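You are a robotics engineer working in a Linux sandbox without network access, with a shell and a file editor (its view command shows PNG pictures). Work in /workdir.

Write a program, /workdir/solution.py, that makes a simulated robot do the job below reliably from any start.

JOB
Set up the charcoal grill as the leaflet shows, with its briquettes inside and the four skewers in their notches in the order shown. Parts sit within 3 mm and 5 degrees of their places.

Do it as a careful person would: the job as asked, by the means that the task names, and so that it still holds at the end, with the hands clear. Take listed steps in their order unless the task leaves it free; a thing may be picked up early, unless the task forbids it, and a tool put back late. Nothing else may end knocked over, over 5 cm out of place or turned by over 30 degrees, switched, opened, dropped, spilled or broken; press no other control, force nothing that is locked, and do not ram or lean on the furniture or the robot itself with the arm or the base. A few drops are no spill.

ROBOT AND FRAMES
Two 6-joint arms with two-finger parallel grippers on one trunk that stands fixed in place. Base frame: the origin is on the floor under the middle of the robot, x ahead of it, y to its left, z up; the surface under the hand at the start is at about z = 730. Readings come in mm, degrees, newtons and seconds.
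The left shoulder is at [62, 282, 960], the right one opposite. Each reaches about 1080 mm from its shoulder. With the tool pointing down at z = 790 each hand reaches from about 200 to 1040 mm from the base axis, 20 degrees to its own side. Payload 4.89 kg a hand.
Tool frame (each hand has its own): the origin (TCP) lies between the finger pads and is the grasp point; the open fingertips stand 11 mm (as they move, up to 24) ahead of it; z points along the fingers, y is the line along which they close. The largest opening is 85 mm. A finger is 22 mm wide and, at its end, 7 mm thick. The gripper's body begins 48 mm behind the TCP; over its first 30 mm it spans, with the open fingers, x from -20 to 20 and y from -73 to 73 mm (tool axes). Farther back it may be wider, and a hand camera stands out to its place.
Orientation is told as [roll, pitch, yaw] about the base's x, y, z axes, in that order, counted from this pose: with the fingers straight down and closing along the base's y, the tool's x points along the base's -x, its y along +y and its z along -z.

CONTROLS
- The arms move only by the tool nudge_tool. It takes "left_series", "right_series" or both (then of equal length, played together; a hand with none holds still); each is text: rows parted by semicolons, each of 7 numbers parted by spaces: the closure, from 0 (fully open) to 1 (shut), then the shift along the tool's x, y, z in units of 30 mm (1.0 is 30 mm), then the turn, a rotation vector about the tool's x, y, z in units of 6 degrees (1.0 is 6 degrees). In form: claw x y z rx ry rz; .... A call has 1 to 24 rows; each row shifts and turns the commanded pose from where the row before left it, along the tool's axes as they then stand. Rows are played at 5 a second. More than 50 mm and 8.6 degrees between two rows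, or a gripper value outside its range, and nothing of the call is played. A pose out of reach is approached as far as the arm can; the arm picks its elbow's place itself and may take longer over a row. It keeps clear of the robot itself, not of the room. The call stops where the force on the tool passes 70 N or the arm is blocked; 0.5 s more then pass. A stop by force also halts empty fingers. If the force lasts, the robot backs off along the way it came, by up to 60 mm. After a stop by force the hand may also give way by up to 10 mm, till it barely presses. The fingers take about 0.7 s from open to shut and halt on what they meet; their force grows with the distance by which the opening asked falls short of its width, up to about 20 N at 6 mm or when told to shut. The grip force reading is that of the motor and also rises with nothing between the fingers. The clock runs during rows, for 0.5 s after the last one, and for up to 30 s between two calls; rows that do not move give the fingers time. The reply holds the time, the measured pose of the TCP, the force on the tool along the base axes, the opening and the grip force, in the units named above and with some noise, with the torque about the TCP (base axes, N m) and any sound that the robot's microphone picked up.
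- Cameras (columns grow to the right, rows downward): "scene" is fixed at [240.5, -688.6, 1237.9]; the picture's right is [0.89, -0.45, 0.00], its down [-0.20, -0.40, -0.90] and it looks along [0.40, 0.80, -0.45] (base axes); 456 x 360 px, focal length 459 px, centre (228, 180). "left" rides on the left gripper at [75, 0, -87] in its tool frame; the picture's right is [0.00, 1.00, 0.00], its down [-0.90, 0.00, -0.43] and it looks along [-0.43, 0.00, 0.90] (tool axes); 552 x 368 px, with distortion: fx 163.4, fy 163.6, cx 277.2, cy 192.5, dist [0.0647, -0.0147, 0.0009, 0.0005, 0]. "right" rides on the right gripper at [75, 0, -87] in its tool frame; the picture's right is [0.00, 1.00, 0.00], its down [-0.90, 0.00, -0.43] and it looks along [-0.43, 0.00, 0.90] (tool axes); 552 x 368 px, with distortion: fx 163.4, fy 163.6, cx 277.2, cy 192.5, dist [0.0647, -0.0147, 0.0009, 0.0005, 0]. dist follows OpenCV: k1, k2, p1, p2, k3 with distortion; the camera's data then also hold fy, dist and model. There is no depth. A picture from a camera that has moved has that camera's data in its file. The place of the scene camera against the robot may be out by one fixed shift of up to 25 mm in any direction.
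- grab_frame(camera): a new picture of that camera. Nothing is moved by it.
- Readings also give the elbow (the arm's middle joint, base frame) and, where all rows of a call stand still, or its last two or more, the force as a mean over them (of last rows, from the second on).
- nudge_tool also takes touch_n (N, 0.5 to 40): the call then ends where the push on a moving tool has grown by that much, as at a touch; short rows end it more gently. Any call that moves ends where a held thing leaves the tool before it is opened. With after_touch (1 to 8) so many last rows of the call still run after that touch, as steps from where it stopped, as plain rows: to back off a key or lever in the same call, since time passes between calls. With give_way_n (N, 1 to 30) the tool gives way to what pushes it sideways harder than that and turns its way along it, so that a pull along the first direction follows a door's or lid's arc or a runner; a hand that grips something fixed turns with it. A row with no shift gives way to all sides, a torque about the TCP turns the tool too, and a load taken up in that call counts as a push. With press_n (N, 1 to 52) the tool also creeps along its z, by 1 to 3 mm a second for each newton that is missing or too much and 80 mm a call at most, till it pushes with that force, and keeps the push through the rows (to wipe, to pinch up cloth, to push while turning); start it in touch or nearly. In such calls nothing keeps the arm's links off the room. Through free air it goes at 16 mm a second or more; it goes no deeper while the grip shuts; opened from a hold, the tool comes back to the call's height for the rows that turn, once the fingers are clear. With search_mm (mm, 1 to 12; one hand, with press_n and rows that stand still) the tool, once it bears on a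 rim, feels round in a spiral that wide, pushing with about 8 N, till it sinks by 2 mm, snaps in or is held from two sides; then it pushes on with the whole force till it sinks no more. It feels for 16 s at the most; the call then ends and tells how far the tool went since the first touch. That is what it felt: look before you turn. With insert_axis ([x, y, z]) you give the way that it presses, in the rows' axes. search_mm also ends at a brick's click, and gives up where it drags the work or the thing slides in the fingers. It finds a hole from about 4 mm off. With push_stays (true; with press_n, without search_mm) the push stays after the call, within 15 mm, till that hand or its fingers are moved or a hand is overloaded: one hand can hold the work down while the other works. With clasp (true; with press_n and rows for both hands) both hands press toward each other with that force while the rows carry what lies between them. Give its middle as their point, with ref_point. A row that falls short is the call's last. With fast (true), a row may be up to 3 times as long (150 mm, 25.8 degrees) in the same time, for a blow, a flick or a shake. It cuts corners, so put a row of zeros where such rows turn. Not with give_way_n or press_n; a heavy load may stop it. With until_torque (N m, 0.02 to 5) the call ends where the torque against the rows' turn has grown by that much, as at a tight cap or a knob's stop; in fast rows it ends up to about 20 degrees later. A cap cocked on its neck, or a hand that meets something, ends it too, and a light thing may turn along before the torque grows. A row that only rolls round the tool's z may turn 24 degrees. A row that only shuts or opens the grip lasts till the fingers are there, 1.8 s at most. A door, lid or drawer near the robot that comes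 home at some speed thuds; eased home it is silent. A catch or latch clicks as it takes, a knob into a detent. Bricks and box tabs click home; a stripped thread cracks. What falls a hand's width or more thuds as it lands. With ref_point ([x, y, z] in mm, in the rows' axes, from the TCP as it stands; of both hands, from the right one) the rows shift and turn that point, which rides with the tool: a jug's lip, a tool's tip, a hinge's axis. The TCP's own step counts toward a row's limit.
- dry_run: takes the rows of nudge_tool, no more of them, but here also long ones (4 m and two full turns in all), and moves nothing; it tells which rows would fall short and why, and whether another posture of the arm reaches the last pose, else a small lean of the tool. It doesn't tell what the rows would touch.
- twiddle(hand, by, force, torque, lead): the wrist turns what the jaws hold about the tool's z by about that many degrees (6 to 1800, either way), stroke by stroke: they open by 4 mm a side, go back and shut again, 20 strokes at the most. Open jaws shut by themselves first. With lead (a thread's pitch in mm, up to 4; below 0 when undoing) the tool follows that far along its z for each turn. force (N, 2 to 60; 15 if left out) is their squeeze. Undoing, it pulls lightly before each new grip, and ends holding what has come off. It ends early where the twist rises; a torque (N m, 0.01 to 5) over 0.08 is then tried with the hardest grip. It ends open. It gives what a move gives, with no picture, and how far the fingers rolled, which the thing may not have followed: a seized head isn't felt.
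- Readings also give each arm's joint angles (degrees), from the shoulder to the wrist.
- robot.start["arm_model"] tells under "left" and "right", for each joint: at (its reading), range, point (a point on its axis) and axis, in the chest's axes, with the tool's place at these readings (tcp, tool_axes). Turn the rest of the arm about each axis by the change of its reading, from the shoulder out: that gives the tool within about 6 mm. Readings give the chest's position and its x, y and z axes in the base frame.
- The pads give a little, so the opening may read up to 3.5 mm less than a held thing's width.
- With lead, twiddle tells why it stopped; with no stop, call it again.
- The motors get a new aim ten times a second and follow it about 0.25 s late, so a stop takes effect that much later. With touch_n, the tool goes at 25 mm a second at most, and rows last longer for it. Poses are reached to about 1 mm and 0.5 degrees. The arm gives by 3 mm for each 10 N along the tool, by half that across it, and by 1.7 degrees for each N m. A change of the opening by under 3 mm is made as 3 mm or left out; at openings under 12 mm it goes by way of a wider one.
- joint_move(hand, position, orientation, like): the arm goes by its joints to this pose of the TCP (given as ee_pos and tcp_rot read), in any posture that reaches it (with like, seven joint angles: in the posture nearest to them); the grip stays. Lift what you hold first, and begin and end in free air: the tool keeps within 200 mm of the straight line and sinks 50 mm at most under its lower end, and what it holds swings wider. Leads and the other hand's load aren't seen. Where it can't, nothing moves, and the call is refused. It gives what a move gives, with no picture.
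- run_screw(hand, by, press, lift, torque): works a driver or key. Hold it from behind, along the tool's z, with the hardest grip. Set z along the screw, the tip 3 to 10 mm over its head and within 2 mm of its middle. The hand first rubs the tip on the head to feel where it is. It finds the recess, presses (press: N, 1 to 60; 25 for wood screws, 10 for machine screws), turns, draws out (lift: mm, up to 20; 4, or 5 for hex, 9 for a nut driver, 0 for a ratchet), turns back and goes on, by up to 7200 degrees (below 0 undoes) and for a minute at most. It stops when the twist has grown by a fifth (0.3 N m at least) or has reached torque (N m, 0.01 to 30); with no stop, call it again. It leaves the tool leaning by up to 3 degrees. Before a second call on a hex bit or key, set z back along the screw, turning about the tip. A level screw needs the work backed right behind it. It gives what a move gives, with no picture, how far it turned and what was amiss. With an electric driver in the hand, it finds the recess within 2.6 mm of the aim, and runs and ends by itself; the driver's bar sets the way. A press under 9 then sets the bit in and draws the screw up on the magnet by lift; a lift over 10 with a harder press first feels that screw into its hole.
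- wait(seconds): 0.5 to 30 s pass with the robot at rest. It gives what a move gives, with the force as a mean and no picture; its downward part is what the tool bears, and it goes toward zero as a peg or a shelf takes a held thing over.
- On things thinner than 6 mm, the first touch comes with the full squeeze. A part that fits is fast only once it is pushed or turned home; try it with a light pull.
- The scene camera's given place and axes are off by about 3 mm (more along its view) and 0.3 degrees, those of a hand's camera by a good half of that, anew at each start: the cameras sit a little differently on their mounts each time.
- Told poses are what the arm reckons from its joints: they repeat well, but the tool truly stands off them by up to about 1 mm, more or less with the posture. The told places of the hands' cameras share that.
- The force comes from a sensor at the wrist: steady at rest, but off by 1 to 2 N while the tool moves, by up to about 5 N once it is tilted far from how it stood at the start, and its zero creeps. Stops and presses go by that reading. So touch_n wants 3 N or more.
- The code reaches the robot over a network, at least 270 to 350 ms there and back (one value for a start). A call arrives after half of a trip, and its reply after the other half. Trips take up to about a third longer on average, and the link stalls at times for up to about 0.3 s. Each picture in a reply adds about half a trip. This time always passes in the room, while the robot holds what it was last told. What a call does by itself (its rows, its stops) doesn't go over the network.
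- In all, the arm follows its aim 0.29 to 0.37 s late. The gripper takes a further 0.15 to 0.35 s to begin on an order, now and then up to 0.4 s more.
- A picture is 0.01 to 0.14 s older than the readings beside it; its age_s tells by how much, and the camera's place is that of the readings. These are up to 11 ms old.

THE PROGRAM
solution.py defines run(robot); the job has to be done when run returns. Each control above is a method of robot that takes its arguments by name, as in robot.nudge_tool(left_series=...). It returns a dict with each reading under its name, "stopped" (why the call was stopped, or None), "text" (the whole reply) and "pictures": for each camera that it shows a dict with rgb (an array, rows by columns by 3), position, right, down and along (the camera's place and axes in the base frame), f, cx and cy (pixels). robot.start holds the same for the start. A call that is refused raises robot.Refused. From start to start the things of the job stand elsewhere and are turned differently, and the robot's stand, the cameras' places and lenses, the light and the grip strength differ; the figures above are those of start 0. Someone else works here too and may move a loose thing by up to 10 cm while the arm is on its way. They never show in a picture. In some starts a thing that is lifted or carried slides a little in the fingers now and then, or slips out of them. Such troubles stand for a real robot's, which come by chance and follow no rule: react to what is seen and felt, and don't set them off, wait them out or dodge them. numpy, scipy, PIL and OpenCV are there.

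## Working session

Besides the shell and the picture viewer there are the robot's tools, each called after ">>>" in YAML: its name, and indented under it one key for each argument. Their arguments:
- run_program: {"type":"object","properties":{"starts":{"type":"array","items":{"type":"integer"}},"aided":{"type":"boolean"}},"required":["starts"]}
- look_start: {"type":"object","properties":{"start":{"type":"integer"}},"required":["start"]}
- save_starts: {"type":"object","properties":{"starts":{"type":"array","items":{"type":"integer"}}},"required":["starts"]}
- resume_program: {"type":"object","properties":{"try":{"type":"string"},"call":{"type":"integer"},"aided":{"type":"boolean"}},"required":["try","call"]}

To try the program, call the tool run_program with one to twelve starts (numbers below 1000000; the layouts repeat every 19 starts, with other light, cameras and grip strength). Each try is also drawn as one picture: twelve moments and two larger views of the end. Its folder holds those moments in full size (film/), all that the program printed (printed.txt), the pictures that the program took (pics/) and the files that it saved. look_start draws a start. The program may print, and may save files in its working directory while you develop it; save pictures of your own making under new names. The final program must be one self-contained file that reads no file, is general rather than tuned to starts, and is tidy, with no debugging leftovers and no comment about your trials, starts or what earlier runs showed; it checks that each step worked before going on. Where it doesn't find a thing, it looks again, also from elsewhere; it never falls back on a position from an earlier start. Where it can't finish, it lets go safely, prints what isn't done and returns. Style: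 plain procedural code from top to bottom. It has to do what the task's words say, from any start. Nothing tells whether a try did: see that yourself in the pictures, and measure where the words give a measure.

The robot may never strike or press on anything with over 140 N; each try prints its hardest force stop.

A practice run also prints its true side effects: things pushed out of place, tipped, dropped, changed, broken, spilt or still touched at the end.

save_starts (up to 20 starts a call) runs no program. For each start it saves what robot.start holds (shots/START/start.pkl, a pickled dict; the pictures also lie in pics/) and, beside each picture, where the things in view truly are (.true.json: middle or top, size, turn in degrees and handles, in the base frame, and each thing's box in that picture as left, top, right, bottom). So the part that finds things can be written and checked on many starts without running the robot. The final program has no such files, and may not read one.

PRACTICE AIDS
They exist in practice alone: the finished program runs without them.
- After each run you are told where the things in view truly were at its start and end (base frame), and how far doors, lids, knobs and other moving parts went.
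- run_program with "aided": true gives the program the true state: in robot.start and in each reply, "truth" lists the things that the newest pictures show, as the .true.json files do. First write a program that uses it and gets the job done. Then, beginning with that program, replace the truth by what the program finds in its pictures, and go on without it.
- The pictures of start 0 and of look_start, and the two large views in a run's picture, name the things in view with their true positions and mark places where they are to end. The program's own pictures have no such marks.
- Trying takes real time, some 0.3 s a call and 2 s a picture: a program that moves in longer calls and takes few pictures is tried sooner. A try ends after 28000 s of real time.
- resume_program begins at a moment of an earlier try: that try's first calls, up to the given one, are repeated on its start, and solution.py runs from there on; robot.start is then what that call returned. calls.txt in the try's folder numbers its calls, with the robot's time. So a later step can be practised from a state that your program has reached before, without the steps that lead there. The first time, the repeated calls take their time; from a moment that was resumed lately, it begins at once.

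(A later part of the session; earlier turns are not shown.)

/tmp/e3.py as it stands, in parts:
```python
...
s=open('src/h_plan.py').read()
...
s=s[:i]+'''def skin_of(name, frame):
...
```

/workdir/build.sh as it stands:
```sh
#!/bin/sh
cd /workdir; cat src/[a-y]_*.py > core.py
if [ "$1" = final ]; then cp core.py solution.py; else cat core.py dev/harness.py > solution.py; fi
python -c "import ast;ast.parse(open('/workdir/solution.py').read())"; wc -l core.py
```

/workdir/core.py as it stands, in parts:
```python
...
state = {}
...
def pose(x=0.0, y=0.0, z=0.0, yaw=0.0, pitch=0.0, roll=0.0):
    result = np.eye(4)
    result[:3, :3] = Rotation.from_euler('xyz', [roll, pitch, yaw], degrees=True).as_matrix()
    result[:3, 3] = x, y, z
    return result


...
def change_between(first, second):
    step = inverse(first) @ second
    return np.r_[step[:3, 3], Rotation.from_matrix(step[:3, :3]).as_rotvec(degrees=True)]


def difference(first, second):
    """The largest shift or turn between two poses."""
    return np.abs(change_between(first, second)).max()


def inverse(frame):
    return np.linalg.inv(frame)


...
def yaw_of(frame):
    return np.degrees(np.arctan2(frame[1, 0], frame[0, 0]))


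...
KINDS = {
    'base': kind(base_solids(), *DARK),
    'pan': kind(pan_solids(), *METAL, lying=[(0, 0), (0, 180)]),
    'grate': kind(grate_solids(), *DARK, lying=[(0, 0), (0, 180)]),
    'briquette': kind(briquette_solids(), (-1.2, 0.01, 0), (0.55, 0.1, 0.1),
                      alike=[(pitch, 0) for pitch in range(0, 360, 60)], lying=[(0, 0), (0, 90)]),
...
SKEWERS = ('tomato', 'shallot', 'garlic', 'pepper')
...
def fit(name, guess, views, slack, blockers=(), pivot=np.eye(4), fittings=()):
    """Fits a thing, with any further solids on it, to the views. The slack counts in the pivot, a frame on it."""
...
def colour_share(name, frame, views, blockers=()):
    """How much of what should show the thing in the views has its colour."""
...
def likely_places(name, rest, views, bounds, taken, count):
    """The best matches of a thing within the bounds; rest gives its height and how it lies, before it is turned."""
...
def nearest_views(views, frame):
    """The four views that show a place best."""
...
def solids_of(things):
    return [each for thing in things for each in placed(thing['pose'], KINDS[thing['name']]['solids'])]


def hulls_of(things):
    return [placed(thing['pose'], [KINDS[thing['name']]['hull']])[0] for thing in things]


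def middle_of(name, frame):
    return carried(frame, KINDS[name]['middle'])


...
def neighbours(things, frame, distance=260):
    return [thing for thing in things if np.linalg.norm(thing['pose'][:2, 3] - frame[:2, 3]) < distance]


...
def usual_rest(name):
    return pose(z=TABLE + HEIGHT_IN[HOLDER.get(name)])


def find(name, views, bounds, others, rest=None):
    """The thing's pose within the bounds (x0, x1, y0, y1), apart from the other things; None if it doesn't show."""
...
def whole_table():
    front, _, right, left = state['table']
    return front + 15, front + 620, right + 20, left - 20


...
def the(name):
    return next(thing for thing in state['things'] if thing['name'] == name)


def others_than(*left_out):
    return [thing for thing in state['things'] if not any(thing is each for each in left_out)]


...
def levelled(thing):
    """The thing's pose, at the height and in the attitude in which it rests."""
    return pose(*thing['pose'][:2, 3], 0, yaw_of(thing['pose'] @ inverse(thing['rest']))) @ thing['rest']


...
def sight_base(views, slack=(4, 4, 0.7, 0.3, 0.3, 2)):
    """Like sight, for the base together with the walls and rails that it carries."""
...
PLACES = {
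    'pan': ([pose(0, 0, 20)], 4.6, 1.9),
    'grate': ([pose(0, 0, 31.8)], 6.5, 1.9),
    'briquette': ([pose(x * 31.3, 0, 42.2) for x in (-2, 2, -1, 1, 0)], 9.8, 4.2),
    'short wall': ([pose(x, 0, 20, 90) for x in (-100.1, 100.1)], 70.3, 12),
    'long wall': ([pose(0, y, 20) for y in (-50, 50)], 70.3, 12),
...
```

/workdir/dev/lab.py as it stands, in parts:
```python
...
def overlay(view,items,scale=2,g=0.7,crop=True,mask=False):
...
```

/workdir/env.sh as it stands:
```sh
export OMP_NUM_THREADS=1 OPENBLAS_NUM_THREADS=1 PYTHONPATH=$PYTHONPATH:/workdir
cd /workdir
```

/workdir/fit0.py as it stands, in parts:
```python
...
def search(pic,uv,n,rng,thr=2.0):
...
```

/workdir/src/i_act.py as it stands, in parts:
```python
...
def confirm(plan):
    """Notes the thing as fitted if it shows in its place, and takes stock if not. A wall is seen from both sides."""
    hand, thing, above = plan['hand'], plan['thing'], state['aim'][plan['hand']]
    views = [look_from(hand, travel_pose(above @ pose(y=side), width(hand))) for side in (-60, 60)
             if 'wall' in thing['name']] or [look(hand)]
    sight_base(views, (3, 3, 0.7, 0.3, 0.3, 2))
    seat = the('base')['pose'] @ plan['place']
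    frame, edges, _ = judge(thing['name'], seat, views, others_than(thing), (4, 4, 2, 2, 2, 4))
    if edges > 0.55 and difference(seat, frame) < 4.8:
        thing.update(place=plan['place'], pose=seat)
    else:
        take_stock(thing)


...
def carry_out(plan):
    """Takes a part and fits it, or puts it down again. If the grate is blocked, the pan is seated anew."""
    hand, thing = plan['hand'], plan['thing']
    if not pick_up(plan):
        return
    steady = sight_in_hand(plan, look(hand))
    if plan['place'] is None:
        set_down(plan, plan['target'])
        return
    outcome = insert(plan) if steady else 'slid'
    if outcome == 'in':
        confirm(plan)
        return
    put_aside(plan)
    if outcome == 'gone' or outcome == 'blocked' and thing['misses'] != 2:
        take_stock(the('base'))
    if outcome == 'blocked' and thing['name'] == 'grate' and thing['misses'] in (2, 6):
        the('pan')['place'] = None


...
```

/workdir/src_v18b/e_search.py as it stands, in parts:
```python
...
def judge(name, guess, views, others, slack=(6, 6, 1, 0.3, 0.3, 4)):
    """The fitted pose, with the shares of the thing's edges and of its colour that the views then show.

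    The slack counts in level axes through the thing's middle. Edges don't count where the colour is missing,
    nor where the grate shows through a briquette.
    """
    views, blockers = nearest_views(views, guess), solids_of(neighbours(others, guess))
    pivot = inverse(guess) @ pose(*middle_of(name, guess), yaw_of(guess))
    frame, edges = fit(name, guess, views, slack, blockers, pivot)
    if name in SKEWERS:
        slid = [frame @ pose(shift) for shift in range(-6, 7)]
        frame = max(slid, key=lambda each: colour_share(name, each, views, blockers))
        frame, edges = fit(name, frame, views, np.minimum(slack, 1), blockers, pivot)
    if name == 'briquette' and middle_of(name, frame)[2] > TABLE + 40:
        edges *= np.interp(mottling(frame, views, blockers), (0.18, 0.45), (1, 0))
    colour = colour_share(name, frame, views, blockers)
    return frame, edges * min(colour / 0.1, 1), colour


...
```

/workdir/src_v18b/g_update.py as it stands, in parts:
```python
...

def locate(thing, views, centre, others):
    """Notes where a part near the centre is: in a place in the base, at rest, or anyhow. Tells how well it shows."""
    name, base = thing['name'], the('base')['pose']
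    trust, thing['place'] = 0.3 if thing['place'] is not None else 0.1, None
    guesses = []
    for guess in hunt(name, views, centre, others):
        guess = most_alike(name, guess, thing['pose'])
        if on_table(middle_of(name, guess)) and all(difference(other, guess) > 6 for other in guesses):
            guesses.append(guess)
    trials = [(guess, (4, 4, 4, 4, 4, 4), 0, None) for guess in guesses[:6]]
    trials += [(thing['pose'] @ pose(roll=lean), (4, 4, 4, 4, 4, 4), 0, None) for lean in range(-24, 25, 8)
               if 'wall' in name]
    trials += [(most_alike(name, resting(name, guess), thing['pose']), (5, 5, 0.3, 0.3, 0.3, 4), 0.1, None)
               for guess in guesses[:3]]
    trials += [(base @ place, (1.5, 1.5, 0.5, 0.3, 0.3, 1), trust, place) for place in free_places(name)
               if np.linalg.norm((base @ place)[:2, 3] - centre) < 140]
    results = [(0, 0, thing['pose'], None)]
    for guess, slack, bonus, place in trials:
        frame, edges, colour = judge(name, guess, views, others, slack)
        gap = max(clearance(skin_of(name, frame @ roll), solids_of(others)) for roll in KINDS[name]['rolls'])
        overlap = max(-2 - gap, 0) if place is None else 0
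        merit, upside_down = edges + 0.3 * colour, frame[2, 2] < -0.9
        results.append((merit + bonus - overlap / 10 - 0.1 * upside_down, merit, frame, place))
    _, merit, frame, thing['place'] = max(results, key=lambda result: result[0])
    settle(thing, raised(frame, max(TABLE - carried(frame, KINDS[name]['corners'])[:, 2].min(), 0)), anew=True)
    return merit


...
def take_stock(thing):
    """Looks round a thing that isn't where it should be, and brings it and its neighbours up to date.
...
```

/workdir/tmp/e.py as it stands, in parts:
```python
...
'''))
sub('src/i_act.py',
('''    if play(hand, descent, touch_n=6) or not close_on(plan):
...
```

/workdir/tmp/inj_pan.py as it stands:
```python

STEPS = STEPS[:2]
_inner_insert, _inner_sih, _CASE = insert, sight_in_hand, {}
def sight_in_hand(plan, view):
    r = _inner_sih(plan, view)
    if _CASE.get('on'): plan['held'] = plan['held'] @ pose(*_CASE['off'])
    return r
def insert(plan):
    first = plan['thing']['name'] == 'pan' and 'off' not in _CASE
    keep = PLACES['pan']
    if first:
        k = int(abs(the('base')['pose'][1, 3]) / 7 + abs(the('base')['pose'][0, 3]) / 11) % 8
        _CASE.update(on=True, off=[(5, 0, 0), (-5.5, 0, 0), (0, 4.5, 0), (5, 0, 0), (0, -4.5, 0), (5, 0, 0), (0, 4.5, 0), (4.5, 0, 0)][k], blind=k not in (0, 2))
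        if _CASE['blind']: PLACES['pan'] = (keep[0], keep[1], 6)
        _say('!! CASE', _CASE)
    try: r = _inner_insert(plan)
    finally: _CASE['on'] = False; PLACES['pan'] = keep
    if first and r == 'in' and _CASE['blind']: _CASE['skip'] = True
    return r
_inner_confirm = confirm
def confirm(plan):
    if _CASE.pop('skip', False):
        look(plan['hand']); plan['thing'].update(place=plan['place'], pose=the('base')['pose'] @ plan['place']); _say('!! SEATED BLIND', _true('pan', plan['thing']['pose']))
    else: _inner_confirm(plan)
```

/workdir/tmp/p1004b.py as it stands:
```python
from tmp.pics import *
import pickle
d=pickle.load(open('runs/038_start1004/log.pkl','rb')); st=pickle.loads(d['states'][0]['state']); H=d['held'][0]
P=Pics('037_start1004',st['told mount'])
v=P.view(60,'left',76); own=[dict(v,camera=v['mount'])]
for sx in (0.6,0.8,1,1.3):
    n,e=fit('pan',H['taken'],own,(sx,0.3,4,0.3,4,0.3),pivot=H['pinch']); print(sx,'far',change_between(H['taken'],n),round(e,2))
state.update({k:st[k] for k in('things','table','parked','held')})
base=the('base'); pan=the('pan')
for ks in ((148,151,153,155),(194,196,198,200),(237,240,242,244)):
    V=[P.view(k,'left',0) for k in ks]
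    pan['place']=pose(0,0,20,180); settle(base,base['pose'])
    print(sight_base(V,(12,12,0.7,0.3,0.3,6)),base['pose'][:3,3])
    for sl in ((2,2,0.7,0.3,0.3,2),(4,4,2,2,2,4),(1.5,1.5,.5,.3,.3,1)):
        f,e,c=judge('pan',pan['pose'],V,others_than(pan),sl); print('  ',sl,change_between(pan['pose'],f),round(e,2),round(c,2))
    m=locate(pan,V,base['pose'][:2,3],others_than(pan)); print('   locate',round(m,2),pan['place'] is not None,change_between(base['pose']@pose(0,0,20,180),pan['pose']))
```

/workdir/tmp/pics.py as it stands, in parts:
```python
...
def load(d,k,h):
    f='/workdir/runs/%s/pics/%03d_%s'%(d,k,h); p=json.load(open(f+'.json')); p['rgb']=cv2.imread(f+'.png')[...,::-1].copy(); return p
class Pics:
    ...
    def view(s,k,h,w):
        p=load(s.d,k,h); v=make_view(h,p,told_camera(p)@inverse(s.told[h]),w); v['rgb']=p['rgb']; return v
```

```bash
cd /workdir && . ./env.sh && cat > tmp/sl.py <<'E'
import re,glob,numpy as np,collections
np.set_printoptions(precision=1,suppress=True,linewidth=200)
vec=lambda s:np.array([float(x) for x in s.split()])
D=collections.defaultdict(list)
for f in sorted(sum([glob.glob('runs/%s_*/log.txt'%r) for r in '026 027 028 031 032 033 035 036 039'.split()],[])):
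    cur=None
    for l in open(f):
        m=re.search(r'==== plan (\D+?) \[',l)
        if m: cur=[]; name=m[1]
        j=re.search(r'\[(\d+) .*judge1 (\D+?) d \[(.*?)\] (\S+) \S+ ERR \[(.*?)\]',l)
        if j and cur is not None and j[2]==name:
            cur.append((int(j[1]),vec(j[3]),float(j[4]),vec(j[5])))
            if len(cur)==2: D[name].append((f.split('/')[1],*cur)); cur=None
        if 'pick_up ->' in l: cur=None
for k,v in D.items():
    v=[x for x in v if x[2][2]>0.5]
    d=np.abs([x[2][1][:2] for x in v]); e1=np.abs([x[1][3][:2] for x in v]); e2=np.abs([x[2][3][:2] for x in v])
    print(k,len(v),'d2 95',np.percentile(d,95,0),'max',d.max(0),'| err1 95',np.percentile(e1,95,0),e1.max(0),'| err2 95',np.percentile(e2,95,0),e2.max(0))
for x in D['pan']:
    if abs(x[2][1][0])>1.2 or abs(x[2][3][0])>2 or abs(x[1][3][0])>2: print(x[0],x[1][0],x[1][1][:3],x[1][2],'err',x[1][3],'|',x[2][0],x[2][1][:3],x[2][2],'err',x[2][3])
E
python tmp/sl.py; cat > tmp/v94.py <<'E'
from dev.rl import *
R=Run('039_start1020'); ims=[]
for k,f in ((94,None),(224,None),(36,None)):
    v=R.view(k); t=[t for t in v['truth'] if NAMES.get(t['name'])=='pan'][0]
    g=pose(*t['centre'],t['yaw'])@pose(*-KINDS['pan']['middle'])
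    a=overlay(v,[('pan',g)],3,crop=False)[330:1050,500:1160]; b=overlay(v,[],3,crop=False)[330:1050,500:1160]; ims.append(np.vstack([b[:420],a[:420]]))
cv2.imwrite('tmp/m.png',np.hstack(ims))
E
python -m tmp.v94
```

```text
pan 105 d2 95 [1.2 0.7] max [4.1 0.9] | err1 95 [1.7 1.3] [5.3 1.9] | err2 95 [1.9 1.4] [5.5 1.8]
grate 91 d2 95 [0.6 0.5] max [0.7 0.6] | err1 95 [1.2 1.4] [1.6 1.8] | err2 95 [1.1 1.3] [1.3 1.5]
briquette 436 d2 95 [0.7 0.5] max [1.  2.9] | err1 95 [1.5 1.4] [ 2.2 11.1] | err2 95 [1.5 1.2] [ 2.2 14. ]
short wall 166 d2 95 [0.7 0.6] max [1.  2.2] | err1 95 [2.1 1.5] [2.8 2.2] | err2 95 [2.1 1.4] [3.  1.8]
long wall 173 d2 95 [0.4 0.5] max [4.6 2. ] | err1 95 [2.2 1.3] [ 5.5 25. ] | err2 95 [2.3 1.4] [ 6.8 26.4]
shallot 59 d2 95 [6.2 0.9] max [6.8 1. ] | err1 95 [1.2 1.3] [1.6 1.9] | err2 95 [6.3 0.9] [6.6 1.4]
rail 122 d2 95 [0.5 0.6] max [0.7 0.8] | err1 95 [2.  1.5] [2.5 1.8] | err2 95 [1.8 1.4] [2.1 1.8]
tomato 54 d2 95 [0.6 0.6] max [3.8 0.8] | err1 95 [1.5 1.2] [1.8 1.6] | err2 95 [1.5 1. ] [4.5 1.3]
031_start816 33 [-0.9  1.6 -1. ] 0.83 err [ 0.2  1.2 -1. ] | 35 [-0.1 -1.2  0.1] 0.04 err [ 49.5 -38.2   0. ]
031_start817 32 [-0.7 -0.8 -1. ] 0.88 err [-0.1 -1.4 -1.1] | 34 [ 1.3 -0.  -1.3] 0.75 err [ 1.1 -1.4 -1.4]
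032_start828 32 [0.7 1.6 0.5] 0.62 err [2.5 0.8 0.4] | 34 [-0.8 -0.2 -0.5] 0.61 err [ 1.7  0.5 -0.6]
032_start830 32 [ 0.8  0.5 -0.6] 0.76 err [ 0.9 -0.5 -0.7] | 34 [ 4.1 -6.9  0.1] 0.33 err [  5.3 -73.6   0.1]
039_start1020 88 [ 4.6 -0.7  0.2] 0.81 err [ 0.9 -0.8 -0.9] | 90 [ 3.7  0.  -0.5] 0.82 err [ 4.6 -0.7 -1.6]
039_start1020 92 [-3.4 -0.1  0.2] 0.77 err [ 1.2 -0.9 -1. ] | 94 [ 3.4  0.1 -0.7] 0.8 err [ 4.7 -0.7 -1.8]
039_start1024 34 [ 0.2 -0.  -0.8] 0.75 err [ 0.5  0.5 -0.8] | 36 [-5.8 -1.8 -0.6] 0.15 err [  0.2 -51.5  -0.7]
039_start1028 87 [-4.6 -0.3  0.4] 0.8 err [-1.3 -1.  -0.1] | 89 [-4.1  0.2 -1. ] 0.78 err [-5.4 -0.8 -1.5]
039_start1028 91 [4.  0.1 0.3] 0.74 err [-1.4 -0.7 -0.2] | 93 [-4.  0. -1.] 0.78 err [-5.4 -0.6 -1.5]
039_start1028 127 [-0.9 -1.3 -1. ] 0.8 err [-5.3 -1.1 -2.5] | 129 [-0.2  0.  -0.6] 0.75 err [-5.5 -1.  -2.1]Traceback (most recent call last):
  File "<frozen runpy>", line 203, in _run_module_as_main
  File "<frozen runpy>", line 88, in _run_code
  File "/workdir/tmp/v94.py", line 4, in <module>
    v=R.view(k); t=[t for t in v['truth'] if NAMES.get(t['name'])=='pan'][0]
  File "/workdir/dev/rl.py", line 23, in view
    m,kw,r=s.log[k-1]; h=kw['camera']; p=unpack(r)['pictures'][h]
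                         ~~^^^^^^^^^^
KeyError: 'camera'
```

```bash
cd /workdir && . ./env.sh && cat >> tmp/sl.py <<'E'
print()
for n in ('shallot','tomato'):
  for x in D[n]:
    if abs(x[2][1][0])>1.5 and x[2][2]>0.5: print(n,x[0],x[1][0],x[1][1][:3],x[1][2],'err',x[1][3],'|',x[2][0],x[2][1][:3],x[2][2],'err',x[2][3])
E
python tmp/sl.py | tail -9; sed -i 's/(224,None),(36,None)/(224,None),(92,None)/' tmp/v94.py; python -m tmp.v94
```

```text
shallot 033_start839 411 [ 0.2  0.9 -0.3] 0.88 err [-0.1 -0.6 -0.3] | 413 [4.1 0.5 0.1] 0.56 err [ 4.1 -0.2  0.1]
shallot 036_start915 418 [ 1.3  0.3 -1. ] 0.83 err [-0.1 -1.2 -1. ] | 420 [ 6.6  1.  -0.1] 0.64 err [ 6.4 -0.3 -0.1]
shallot 036_start915 424 [-0.4  0.1 -0.9] 0.85 err [-0.2 -1.2 -0.9] | 426 [6.8 0.9 0.1] 0.63 err [ 6.6 -0.4  0.1]
shallot 036_start915 430 [ 0.3 -0.2 -1.1] 0.86 err [ 0.1 -1.3 -1.1] | 432 [6.2 0.9 0.2] 0.65 err [ 6.3 -0.4  0.1]
shallot 036_start915 436 [ 0. -0. -1.] 0.88 err [-0.1 -1.1 -1. ] | 438 [6.7 0.3 0.2] 0.62 err [ 6.6 -0.8  0.1]
shallot 036_start915 442 [-0.   0.1 -1.2] 0.91 err [ 0.  -1.1 -1.2] | 444 [6.2 0.3 0.3] 0.62 err [ 6.2 -0.7  0.2]
shallot 036_start915 448 [ 0.1 -0.1 -1. ] 0.9 err [ 0.1 -1.1 -1. ] | 450 [ 1.8  0.4 -1. ] 0.85 err [ 1.9 -0.7 -1. ]
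tomato 033_start842 461 [ 0.8 -0.3 -1.4] 0.82 err [ 0.6 -0.   0. ] | 463 [ 3.8  0.3 -1.8] 0.7 err [ 4.5  0.3 -0.4]
```

View /workdir/tmp/m.png

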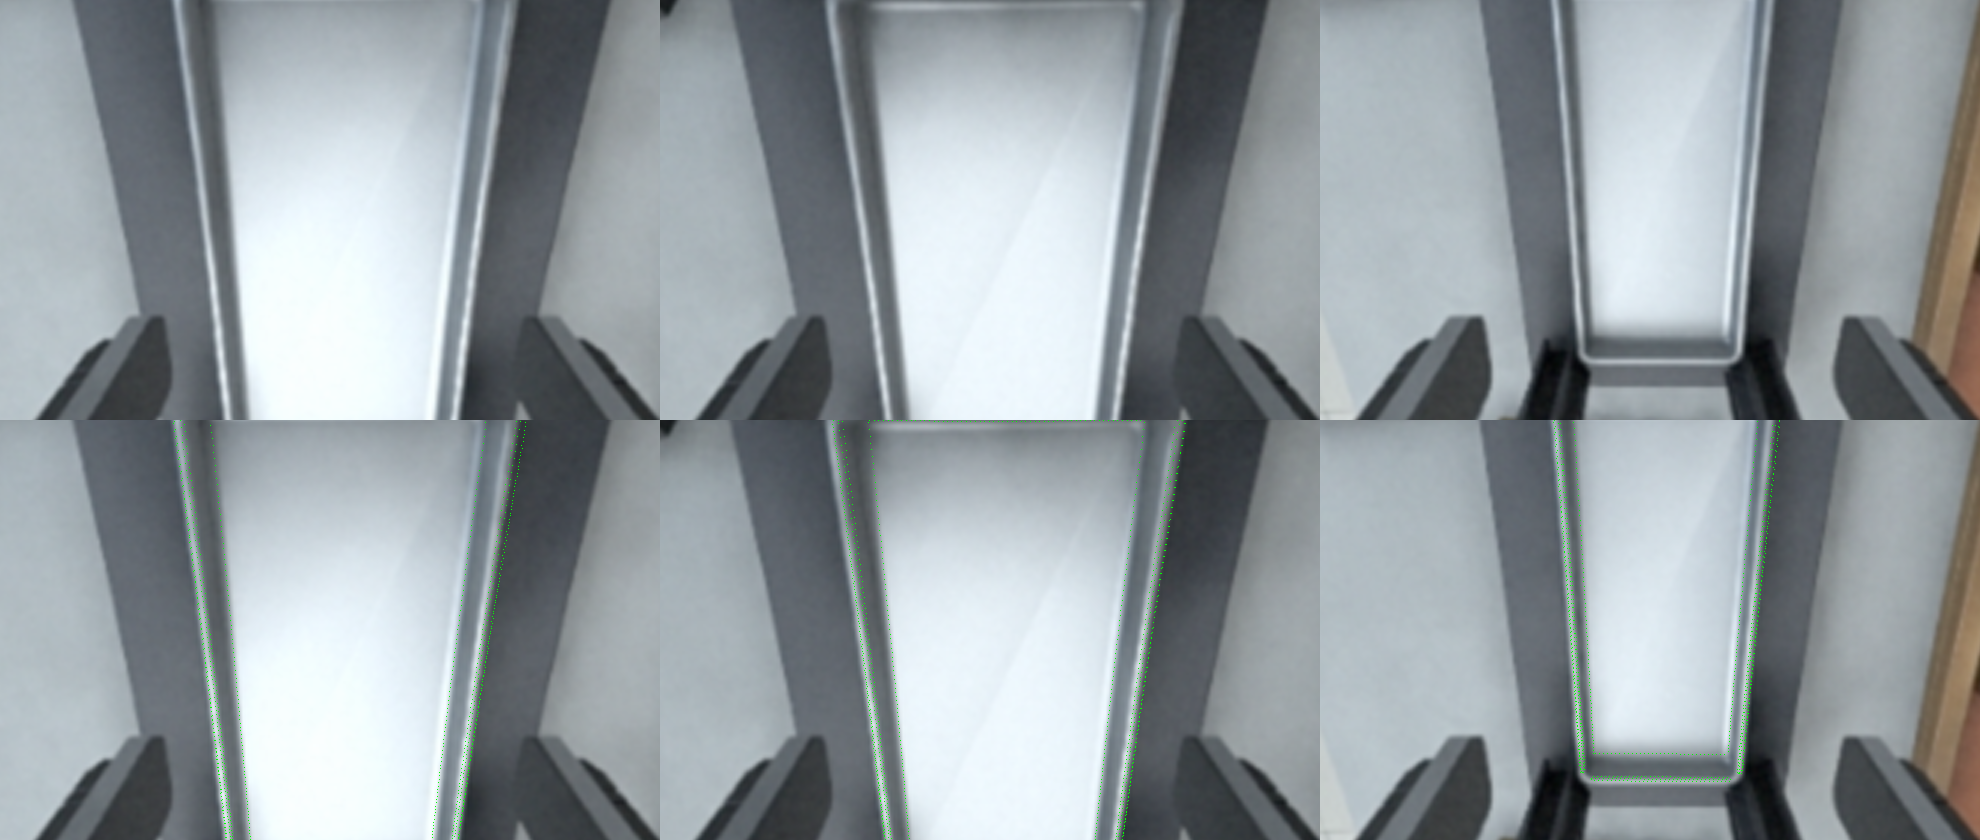

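```bash
cd /workdir && . ./env.sh && cat > dev/skewfits.py <<'E'
from dev.rl import *
import pickle
def both(name,guess,views,others,slack):
    blockers=solids_of(neighbours(others,guess)); pivot=inverse(guess)@pose(*middle_of(name,guess),yaw_of(guess))
    f1,e1=fit(name,guess,views,slack,blockers,pivot)
    sh=[colour_share(name,f1@pose(s),views,blockers) for s in range(-6,7)]
    f2,e2=fit(name,f1@pose(int(np.argmax(sh))-6),views,np.minimum(slack,1),blockers,pivot)
    return dict(guess=guess,f1=f1,e1=e1,f2=f2,e2=e2,sh=sh)
out=[]
for d in sorted(sum([glob.glob('runs/%s_*/log.pkl'%r) for r in sys.argv[1:]],[])):
    s=d.split('/')[1]; R=Run(s); S=[x for x in R.d['states'] if x['tag']!='stocked']
    for a,b in zip(S,S[1:]):
        if a['tag']!='move' or a['name'] not in SKEWERS: continue
        st=pickle.loads(a['state']); state.update(things=st['things'],table=st['table']); n=a['name']; th=the(n)
        ks=[k for k in R.looks if a['k']<k<=b['k']]
        if th['fallen'] or len(ks)<2: continue
        for i,k in enumerate(ks[:2]+ks[-1:]*(len(ks)>=6)):
            v=R.view(k)
            if i<2: r=both(n,levelled(th),[v],others_than(th),(6,6,.7,.3,.3,4)); th['pose']=r['f1'] if r['e1']>r['e2']+0.1 else r['f2']
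            else:
                sight_base([v],(3,3,.7,.3,.3,2)); r=both(n,the('base')['pose']@PLACES[n][0][0],[v],others_than(th),(4,4,2,2,2,4))
            T=[t for t in v['truth'] or [] if NAMES.get(t['name'])==n]
            out.append(dict(r,run=s,k=k,i=i,name=n,true=np.array(T[0]['centre']) if T else None))
    print(s,len(out),flush=True); pickle.dump(out,open('tmp/skewfits.pkl','wb'))
E
time timeout 570 python -m dev.skewfits 036 033 032 028 027 2>&1 | tail -2
```

```text
036_start922 531
036_start925 542
real	3m42.394s
user	3m33.411s
sys	0m5.356s
```

```bash
cd /workdir && . ./env.sh && cat > tmp/sf.py <<'E'
from core import *
import pickle
np.set_printoptions(precision=1,suppress=True,linewidth=200)
D=pickle.load(open('tmp/skewfits.pkl','rb'))
for n in SKEWERS:
    for i in range(3):
        R=[r for r in D if r['name']==n and r['i']==i and max(r['e1'],r['e2'])>0.5]
        ex=lambda r,f:(inverse(f)@np.r_[r['true'],1])[0] if r['true'] is not None else np.nan
        T=[r for r in R if r['true'] is not None]
        print(n,i,len(R),len(T),'edge-only',*(np.percentile(np.abs([ex(r,r['f1']) for r in T]),[50,95,100]) if T else [],),'colour',*(np.percentile(np.abs([ex(r,r['f2']) for r in T]),[50,95,100]) if T else [],))
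        for r in R:
            d=change_between(r['f1'],r['f2'])[0]
            if abs(d)>2: print('      ',r['run'],r['k'],'shift %.1f'%d,'e %.2f %.2f'%(r['e1'],r['e2']),'err %.1f %.1f'%(ex(r,r['f1']),ex(r,r['f2'])),'from guess %.1f %.1f'%tuple(change_between(r['guess'],r[f])[0] for f in('f1','f2')),'col %.2f %.2f'%(r['sh'][6],max(r['sh'])))
E
python -m tmp.sf
```

```text
tomato 0 45 45 edge-only [0.5 1.4 1.6] colour [0.6 1.5 1.8]
tomato 1 45 45 edge-only [0.6 1.4 1.5] colour [0.6 1.4 1.6]
tomato 2 43 43 edge-only [0.8 2.  2.3] colour [0.9 2.  2.4]
shallot 0 50 50 edge-only [0.5 1.4 1.5] colour [0.4 1.2 1.6]
shallot 1 50 50 edge-only [0.4 1.  1.1] colour [0.5 6.4 6.6]
       033_start839 413 shift 4.3 e 0.78 0.56 err 0.2 -4.1 from guess -0.1 4.1 col 0.54 0.56
       036_start915 420 shift 6.4 e 0.88 0.64 err 0.0 -6.4 from guess 0.1 6.6 col 0.58 0.61
       036_start915 426 shift 6.7 e 0.92 0.63 err 0.1 -6.6 from guess 0.2 6.8 col 0.58 0.62
       036_start915 432 shift 6.3 e 0.89 0.65 err -0.0 -6.3 from guess -0.1 6.2 col 0.57 0.62
       036_start915 438 shift 6.5 e 0.93 0.62 err -0.1 -6.6 from guess 0.2 6.7 col 0.58 0.62
       036_start915 444 shift 6.3 e 0.93 0.62 err 0.1 -6.2 from guess -0.1 6.2 col 0.57 0.62
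       036_start915 450 shift 2.0 e 0.88 0.85 err 0.2 -1.9 from guess -0.2 1.8 col 0.59 0.62
shallot 2 45 45 edge-only [0.7 1.4 1.6] colour [0.7 1.5 6.2]
       036_start915 467 shift 5.7 e 0.73 0.65 err -0.5 -6.2 from guess -1.7 4.0 col 0.61 0.65
garlic 0 46 0 edge-only [] colour []
garlic 1 46 1 edge-only [0.4 0.4 0.4] colour [0.4 0.4 0.4]
garlic 2 41 0 edge-only [] colour []
pepper 0 45 0 edge-only [] colour []
       028_start713 487 shift -3.6 e 0.74 0.72 err nan nan from guess 3.5 -0.1 col 0.68 0.76
       028_start720 401 shift -4.6 e 0.74 0.72 err nan nan from guess 3.7 -0.9 col 0.62 0.74
       036_start913 488 shift -3.9 e 0.69 0.68 err nan nan from guess 3.5 -0.4 col 0.65 0.74
       036_start925 460 shift -3.6 e 0.72 0.69 err nan nan from guess 4.0 0.4 col 0.68 0.76
pepper 1 45 0 edge-only [] colour []
pepper 2 41 0 edge-only [] colour []
```

```bash
cd /workdir && . ./env.sh && python - <<'E'
from dev.sub import sub
sub('src/e_search.py',
("""        slid = [frame @ pose(shift) for shift in range(-6, 7)]
        frame = max(slid, key=lambda each: colour_share(name, each, views, blockers))
        frame, edges = fit(name, frame, views, np.minimum(slack, 1), blockers, pivot)
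""","""        slid = max((frame @ pose(shift) for shift in range(-6, 7)),
                   key=lambda each: colour_share(name, each, views, blockers))
        frame, edges = max((frame, edges), fit(name, slid, views, np.minimum(slack, 1), blockers, pivot),
                           key=lambda got: got[1] + colour_share(name, got[0], views, blockers))
"""))
sub('src/g_update.py',
("""def locate(thing, views, centre, others):
""","""def on_guide(name, seat, frame):
    \"\"\"Whether the part is the pan, and so far off its seat that it must be lying on one of its guides.\"\"\"
    return name == 'pan' and np.abs(change_between(seat, frame)[:2]).max() > 2.3


def locate(thing, views, centre, others):
"""),
("""        frame, edges, colour = judge(name, guess, views, others, slack)
        gap =""","""        frame, edges, colour = judge(name, guess, views, others, slack)
        if place is not None and on_guide(name, guess, frame):
            continue
        gap ="""))
sub('src/i_act.py',
("difference(seat, frame) < 4.8:","difference(seat, frame) < 4.8 and not on_guide(thing['name'], seat, frame):"),
("""    if outcome == 'gone' or outcome == 'blocked' and thing['misses'] != 2:
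        take_stock(the('base'))
    if outcome == 'blocked' and thing['name'] == 'grate' and thing['misses'] in (2, 6):
        the('pan')['place'] = None
""","""    if outcome == 'blocked' and thing['name'] == 'grate' and the('pan')['tries'] < 6:
        the('pan')['place'] = None
        take_stock(the('pan'))
        the('pan')['place'], thing['misses'] = None, 0
    elif outcome == 'gone' or outcome == 'blocked' and thing['misses'] != 2:
        take_stock(the('base'))
"""))
E
./build.sh; cat > tmp/pl.py <<'E'
from dev.rl import *
import pickle
for s,k0 in (('039_start1020',145),('039_start1020',210),('038_start1004',56),('039_start1020',231),('039_start1020',252)):
    R=Run(s); S=[x for x in R.d['states'] if x['tag']=='stock' and x['k']==k0][0]; st=pickle.loads(S['state'])
    state.update({k:st[k] for k in('things','table','parked','held')})
    V=[R.view(k) for k in [k for k in R.looks if k>k0][:4]]; pan=the('pan'); base=the('base'); pan['place']=None
    sight_base(V,(12,12,0.7,0.3,0.3,6))
    m=locate(pan,V,base['pose'][:2,3],others_than(pan)); t=[t for t in V[0]['truth'] if NAMES.get(t['name'])=='pan'][0]
    print(s,k0,round(m,2),'placed',pan['place'] is not None,change_between(base['pose']@pose(0,0,20,180*(abs(yaw_of(inverse(base['pose'])@pan['pose']))>90)),pan['pose']),'err',(middle_of('pan',pan['pose'])-t['centre'])@pan['pose'][:3,:3],t['tilt'],t['centre'])
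E
python -m tmp.pl; sed -i "s/    m=locate(pan/    pan['place']=None; m=locate(pan/" tmp/p1004b.py; python -m tmp.p1004b | grep locate; cat dev/regress.py | head -30
```

```text
1694 core.py
039_start1020 145 0.89 placed False [-4.56  0.71  3.04 -0.65  1.41  0.18] err [-0.67 -1.06 -0.16] 2 [614.0, 126.0, 762.0]
039_start1020 210 0.89 placed False [-4.59  0.31  3.91  0.39  1.29  0.51] err [-0.53 -0.35  0.7 ] 2 [613.0, 126.0, 762.0]
038_start1004 56 0.88 placed True [ 0.11 -0.6   0.96  0.04  0.   -0.06] err [-0.99  0.08  0.4 ] 0 [670.0, 100.0, 759.0]
039_start1020 231 0.86 placed False [-5.81  3.58  6.98  4.07  1.55  1.73] err [-1.12 -0.48  1.94] 4 [616.0, 127.0, 764.0]
039_start1020 252 0.87 placed False [-5.73  2.54  6.11  3.54  0.57  1.44] err [-0.65 -0.35  1.  ] 4 [615.0, 127.0, 764.0]
   locate 0.85 False [-3.2  0.4  5.1  0.2  1.7  0.2]
   locate 0.87 False [-3.1 -0.1  4.9 -0.1  1.7  0.4]
   locate 0.85 False [-3.2  0.   5.1  0.   1.8  0.4]
"""Replays a logged run's pictures and replies through the current code; tells where the calls first differ."""
import sys,pickle,cv2,numpy as np,importlib.util,hashlib
d=pickle.load(open('/workdir/runs/%s/log.pkl'%sys.argv[1],'rb'))
def unpack(r):
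    r=dict(r); r['pictures']={k:dict(p,rgb=cv2.imdecode(p['rgb'],1)) for k,p in r['pictures'].items()}; return r
class Done(BaseException): pass
class Robot:
    class Refused(Exception): pass
    start=unpack(d['start']); k=0; worst=0
    def __getattr__(s,m):
        def call(**kw):
            if s.k>=len(d['log']): print('more calls than logged'); raise Done
            M,K,R=d['log'][s.k]; s.k+=1
            if M!=m or set(K)!=set(kw): print('differs at',s.k,m,M,list(K),list(kw)); raise Done
            for key in kw:
                if 'series' in key:
                    a,b=(np.array(x.replace(';',' ').split(),float) for x in (kw[key],K[key]))
                    if len(a)!=len(b) or np.abs(a-b).max()>0.02: print('rows differ at',s.k,len(a),len(b)); raise Done
                    s.worst=max(s.worst,np.abs(a-b).max())
            return unpack(R)
        return call
G={}; exec(compile(open(sys.argv[2] if len(sys.argv)>2 else '/workdir/core.py').read(),'core','exec'),G); r=Robot()
try: G['run'](r)
except Done: pass
print(sys.argv[1],'calls',r.k,'of',len(d['log']),'worst',r.worst)
```

```bash
cd /workdir && . ./env.sh && cat > tmp/sv.py <<'E'
from dev.rl import *
import pickle
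for d in sorted(sum([glob.glob('runs/%s_*/log.pkl'%r) for r in sys.argv[1:]],[])):
    s=d.split('/')[1]; R=Run(s); S=R.d['states'][0]; st=pickle.loads(S['state']); state.update(table=st['table'],things=[])
    V=[R.view(k) for k in R.looks[2:14]]; old={t['name']:t for t in st['things']}; others=[old['leaflet'],old['base']]; o=[]
    for n in SKEWERS:
        f=find(n,V,whole_table(),others)
        if f is None: o.append('%s NONE'%n); continue
        others.append(dict(name=n,pose=f)); dd=change_between(old[n]['pose'],f); o.append('%.1f/%.1f/%.0f'%(dd[0],dd[1],dd[5]))
    print(s,*o,flush=True)
E
time timeout 570 python -m tmp.sv 036 032 028
```

```text
028_start712 -0.1/0.1/-0 0.0/0.0/-0 6.8/0.1/-0 -0.1/-0.0/-0
028_start713 0.0/-0.0/0 0.3/-0.0/-0 0.1/0.0/-0 -0.0/0.0/0
028_start714 -0.0/-0.0/-0 0.0/0.0/0 -0.0/0.0/-0 -0.0/0.0/0
028_start715 0.0/0.0/0 -0.1/-0.0/-0 -0.0/0.0/0 0.0/0.0/0
028_start716 0.0/0.0/-0 0.0/0.0/0 0.0/0.0/0 0.1/0.0/-0
028_start717 0.0/0.0/0 0.1/0.1/0 0.1/-0.0/0 0.0/0.0/-0
028_start718 0.0/0.0/-0 -0.0/0.0/0 0.2/0.1/0 -0.1/0.0/-0
028_start719 -0.1/-0.0/-0 0.0/-0.0/0 -0.0/0.0/-0 0.0/-0.0/-0
028_start720 0.0/0.0/-0 -0.0/0.0/0 0.1/0.1/0 0.1/-0.0/0
028_start721 0.0/0.0/0 -0.0/-0.0/0 0.0/0.1/-0 0.0/0.0/0
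028_start722 0.0/0.0/0 0.1/-0.3/-0 0.0/0.0/-0 -0.0/0.0/-0
028_start723 0.0/0.1/-0 0.0/0.0/0 0.2/0.0/0 0.1/0.0/-0
032_start824 0.1/0.1/0 0.0/0.0/0 -0.0/-0.0/-0 0.0/0.0/-0
032_start825 0.1/-0.0/-0 0.0/-0.0/-0 0.0/0.0/-0 0.0/-0.0/-0
032_start826 0.0/0.0/0 0.0/-0.0/0 0.1/0.0/0 -0.0/0.0/0
032_start827 0.0/0.0/0 0.0/0.0/0 0.1/0.1/0 0.0/-0.0/0
032_start828 0.0/-0.0/-0 0.0/0.1/0 0.0/0.0/0 0.0/0.0/-0
032_start829 -0.6/-0.1/-0 0.0/0.0/0 -0.0/0.1/-0 -0.2/0.0/-0
032_start830 -0.0/0.0/0 0.0/0.0/-0 -5.0/0.4/-0 -0.1/-0.0/0
032_start831 -0.0/-0.0/-0 0.1/-0.0/0 0.0/0.0/0 0.0/-0.0/0
032_start832 -0.0/-0.0/0 0.0/-0.0/0 0.0/0.0/0 0.0/-0.0/-0
032_start833 -0.0/0.0/0 0.0/-0.0/0 0.0/0.0/-0 0.1/0.0/-0
032_start834 0.1/0.0/-0 -0.0/0.0/0 0.1/0.1/-0 0.1/-0.0/0
032_start835 0.0/0.0/-0 0.0/0.0/-0 0.0/-0.0/0 0.1/-0.0/-0
036_start912 0.2/0.2/-0 0.0/0.0/-0 0.0/0.0/0 0.0/0.0/0
036_start913 0.0/-0.0/-0 0.0/-0.0/-0 -0.0/0.0/0 -0.0/0.0/-0
036_start914 0.0/0.0/0 0.0/0.0/0 0.0/0.0/-0 0.1/0.0/-0
036_start915 0.0/0.0/-0 0.0/-0.0/0 0.0/-0.0/-0 0.0/0.0/-0
036_start916 -0.1/0.0/-0 -0.0/0.0/0 0.0/0.1/-0 0.0/-0.0/0
036_start917 0.0/-0.0/-0 0.0/0.0/-0 0.2/0.1/0 0.0/0.0/0
036_start918 -0.0/0.0/0 0.0/-0.0/-0 0.0/-0.0/0 0.0/-0.0/0
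036_start919 0.0/0.0/-0 -0.1/-0.0/0 0.0/0.0/0 0.0/0.0/-0
036_start920 0.0/-0.0/-0 -0.1/-0.0/0 0.0/0.0/0 -0.0/0.0/-0
036_start921 0.0/0.0/-0 0.0/-0.0/0 0.0/0.0/0 0.0/-0.0/0
036_start922 -0.0/0.0/0 0.0/-0.0/-0 -0.0/0.0/0 0.0/0.0/0
036_start925 -0.0/-0.0/-0 -0.0/-0.0/-0 0.0/-0.0/0 0.2/-0.1/0
real	9m13.308s
user	9m2.821s
sys	0m8.351s
```

```bash
cd /workdir && . ./env.sh && for s in 028_start712 032_start830; do grep -E "find garlic|plan garlic|judge[14] garlic" runs/$s/log.txt | cut -c1-160; done; cat > tmp/sv2.py <<'E'
from dev.rl import *
import pickle
for s in ('028_start712','032_start830'):
    R=Run(s); S=R.d['states'][0]; st=pickle.loads(S['state']); state.update(table=st['table'],things=[])
    V=[R.view(k) for k in R.looks[2:14]]; old={t['name']:t for t in st['things']}; others=[old[k] for k in('leaflet','base','tomato','shallot')]; n='garlic'
    for guess,match in likely_places(n,usual_rest(n),V,whole_table(),hulls_of(others),4):
        if np.linalg.norm((guess-old[n]['pose'])[:2,3])>30: continue
        views,bl=nearest_views(V,guess),solids_of(neighbours(others,guess)); pv=inverse(guess)@pose(*middle_of(n,guess),yaw_of(guess))
        f1,e1=fit(n,guess,views,(6,6,1,.3,.3,4),bl,pv); sh=[colour_share(n,f1@pose(x),views,bl) for x in range(-6,7)]
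        f2,e2=fit(n,f1@pose(np.argmax(sh)-6),views,(1,1,1,.3,.3,1),bl,pv)
        print(s,round(match,2),[(change_between(old[n]['pose'],f)[0].round(1),round(e,2),round(colour_share(n,f,views,bl),2)) for f,e in((guess,0),(f1,e1),(f2,e2))])
E
python -m tmp.sv2 | sed 's/np.float64//g'
```

```text
[30 52s] find garlic [464.5 -230.5 756.7 0. 0. -15. ]
[367 780s] ==== plan garlic [464.5 -230.5 756.7 0. 0. -15. ] right across 26 tilts 0 0 to [-22. 0. -90.] 1.9
[369 786s]   judge1 garlic d [5.9 0.2 -0.3 0. -0. -0.1] 0.85 0.69 
[371 789s]   judge1 garlic d [0.2 0.6 0.1 -0.1 -0.1 -0.3] 0.77 0.63 
[371 789s] ==== plan garlic [470.6 -231.3 758.1 -0.1 -0.1 -15.3] right across 26 tilts 0 0 to [-22. 0. -90.] 1.9
[373 792s]   judge1 garlic d [-0.3 -0.9 -0.2 -0. -0. 0.5] 0.83 0.69 
[375 795s]   judge1 garlic d [0.4 1. -0. -0. -0.1 -0.4] 0.80 0.58 
[395 836s]   judge1 garlic d [1.3 -0.1 -2.8 -2.3 -0.3 -2.3] 0.70 0.42 
[425 906s]   judge4 garlic d [-0.5 0.8 0.8 0. -0. -1.6] 0.71 0.40 [512.2 153.5 828.6 0.1 0. -5.3]
[30 54s] find garlic [561.1 -255.7 757.1 0. 0. -6.7]
[382 836s] ==== plan garlic [561.1 -255.7 757.1 0. 0. -6.7] right across 26 tilts 0 0 to [-22. 0. -90.] 2.1
[384 841s]   judge1 garlic d [-5. 0.5 -0.1 0. -0. -0.1] 0.82 0.53 
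[386 844s]   judge1 garlic d [0.3 0.4 0.1 -0. 0. -0.1] 0.79 0.60 
[406 884s]   judge1 garlic d [0.1 -0.3 1.1 2. -0.4 0. ] 0.78 0.51 
[437 954s]   judge4 garlic d [0.9 0.1 0.2 0. -0.1 0.4] 0.76 0.46 [613.8 99.9 829.1 0. 0.1 -0.4]
028_start712 0.81 [((6.7), 0, (0.47)), ((6.8), (0.78), (0.43)), ((0.0), (0.54), (0.44))]
028_start712 0.61 [((-7.9), 0, (0.44)), ((-8.0), (0.72), (0.42)), ((-3.0), (0.53), (0.44))]
028_start712 0.48 [((-22.3), 0, (0.38)), ((-25.6), (0.45), (0.34)), ((-19.8), (0.46), (0.36))]
032_start830 0.57 [((-4.1), 0, (0.38)), ((-5.0), (0.86), (0.36)), ((-0.0), (0.68), (0.37))]
032_start830 0.43 [((-18.5), 0, (0.34)), ((-20.0), (0.75), (0.35)), ((-15.1), (0.65), (0.37))]
032_start830 0.42 [((9.8), 0, (0.33)), ((10.3), (0.71), (0.34)), ((6.8), (0.59), (0.35))]
```

```bash
cd /workdir && . ./env.sh && ./build.sh && cat tmp/inj_pan.py >> solution.py && python -m py_compile solution.py
```

```text
1694 core.py
```

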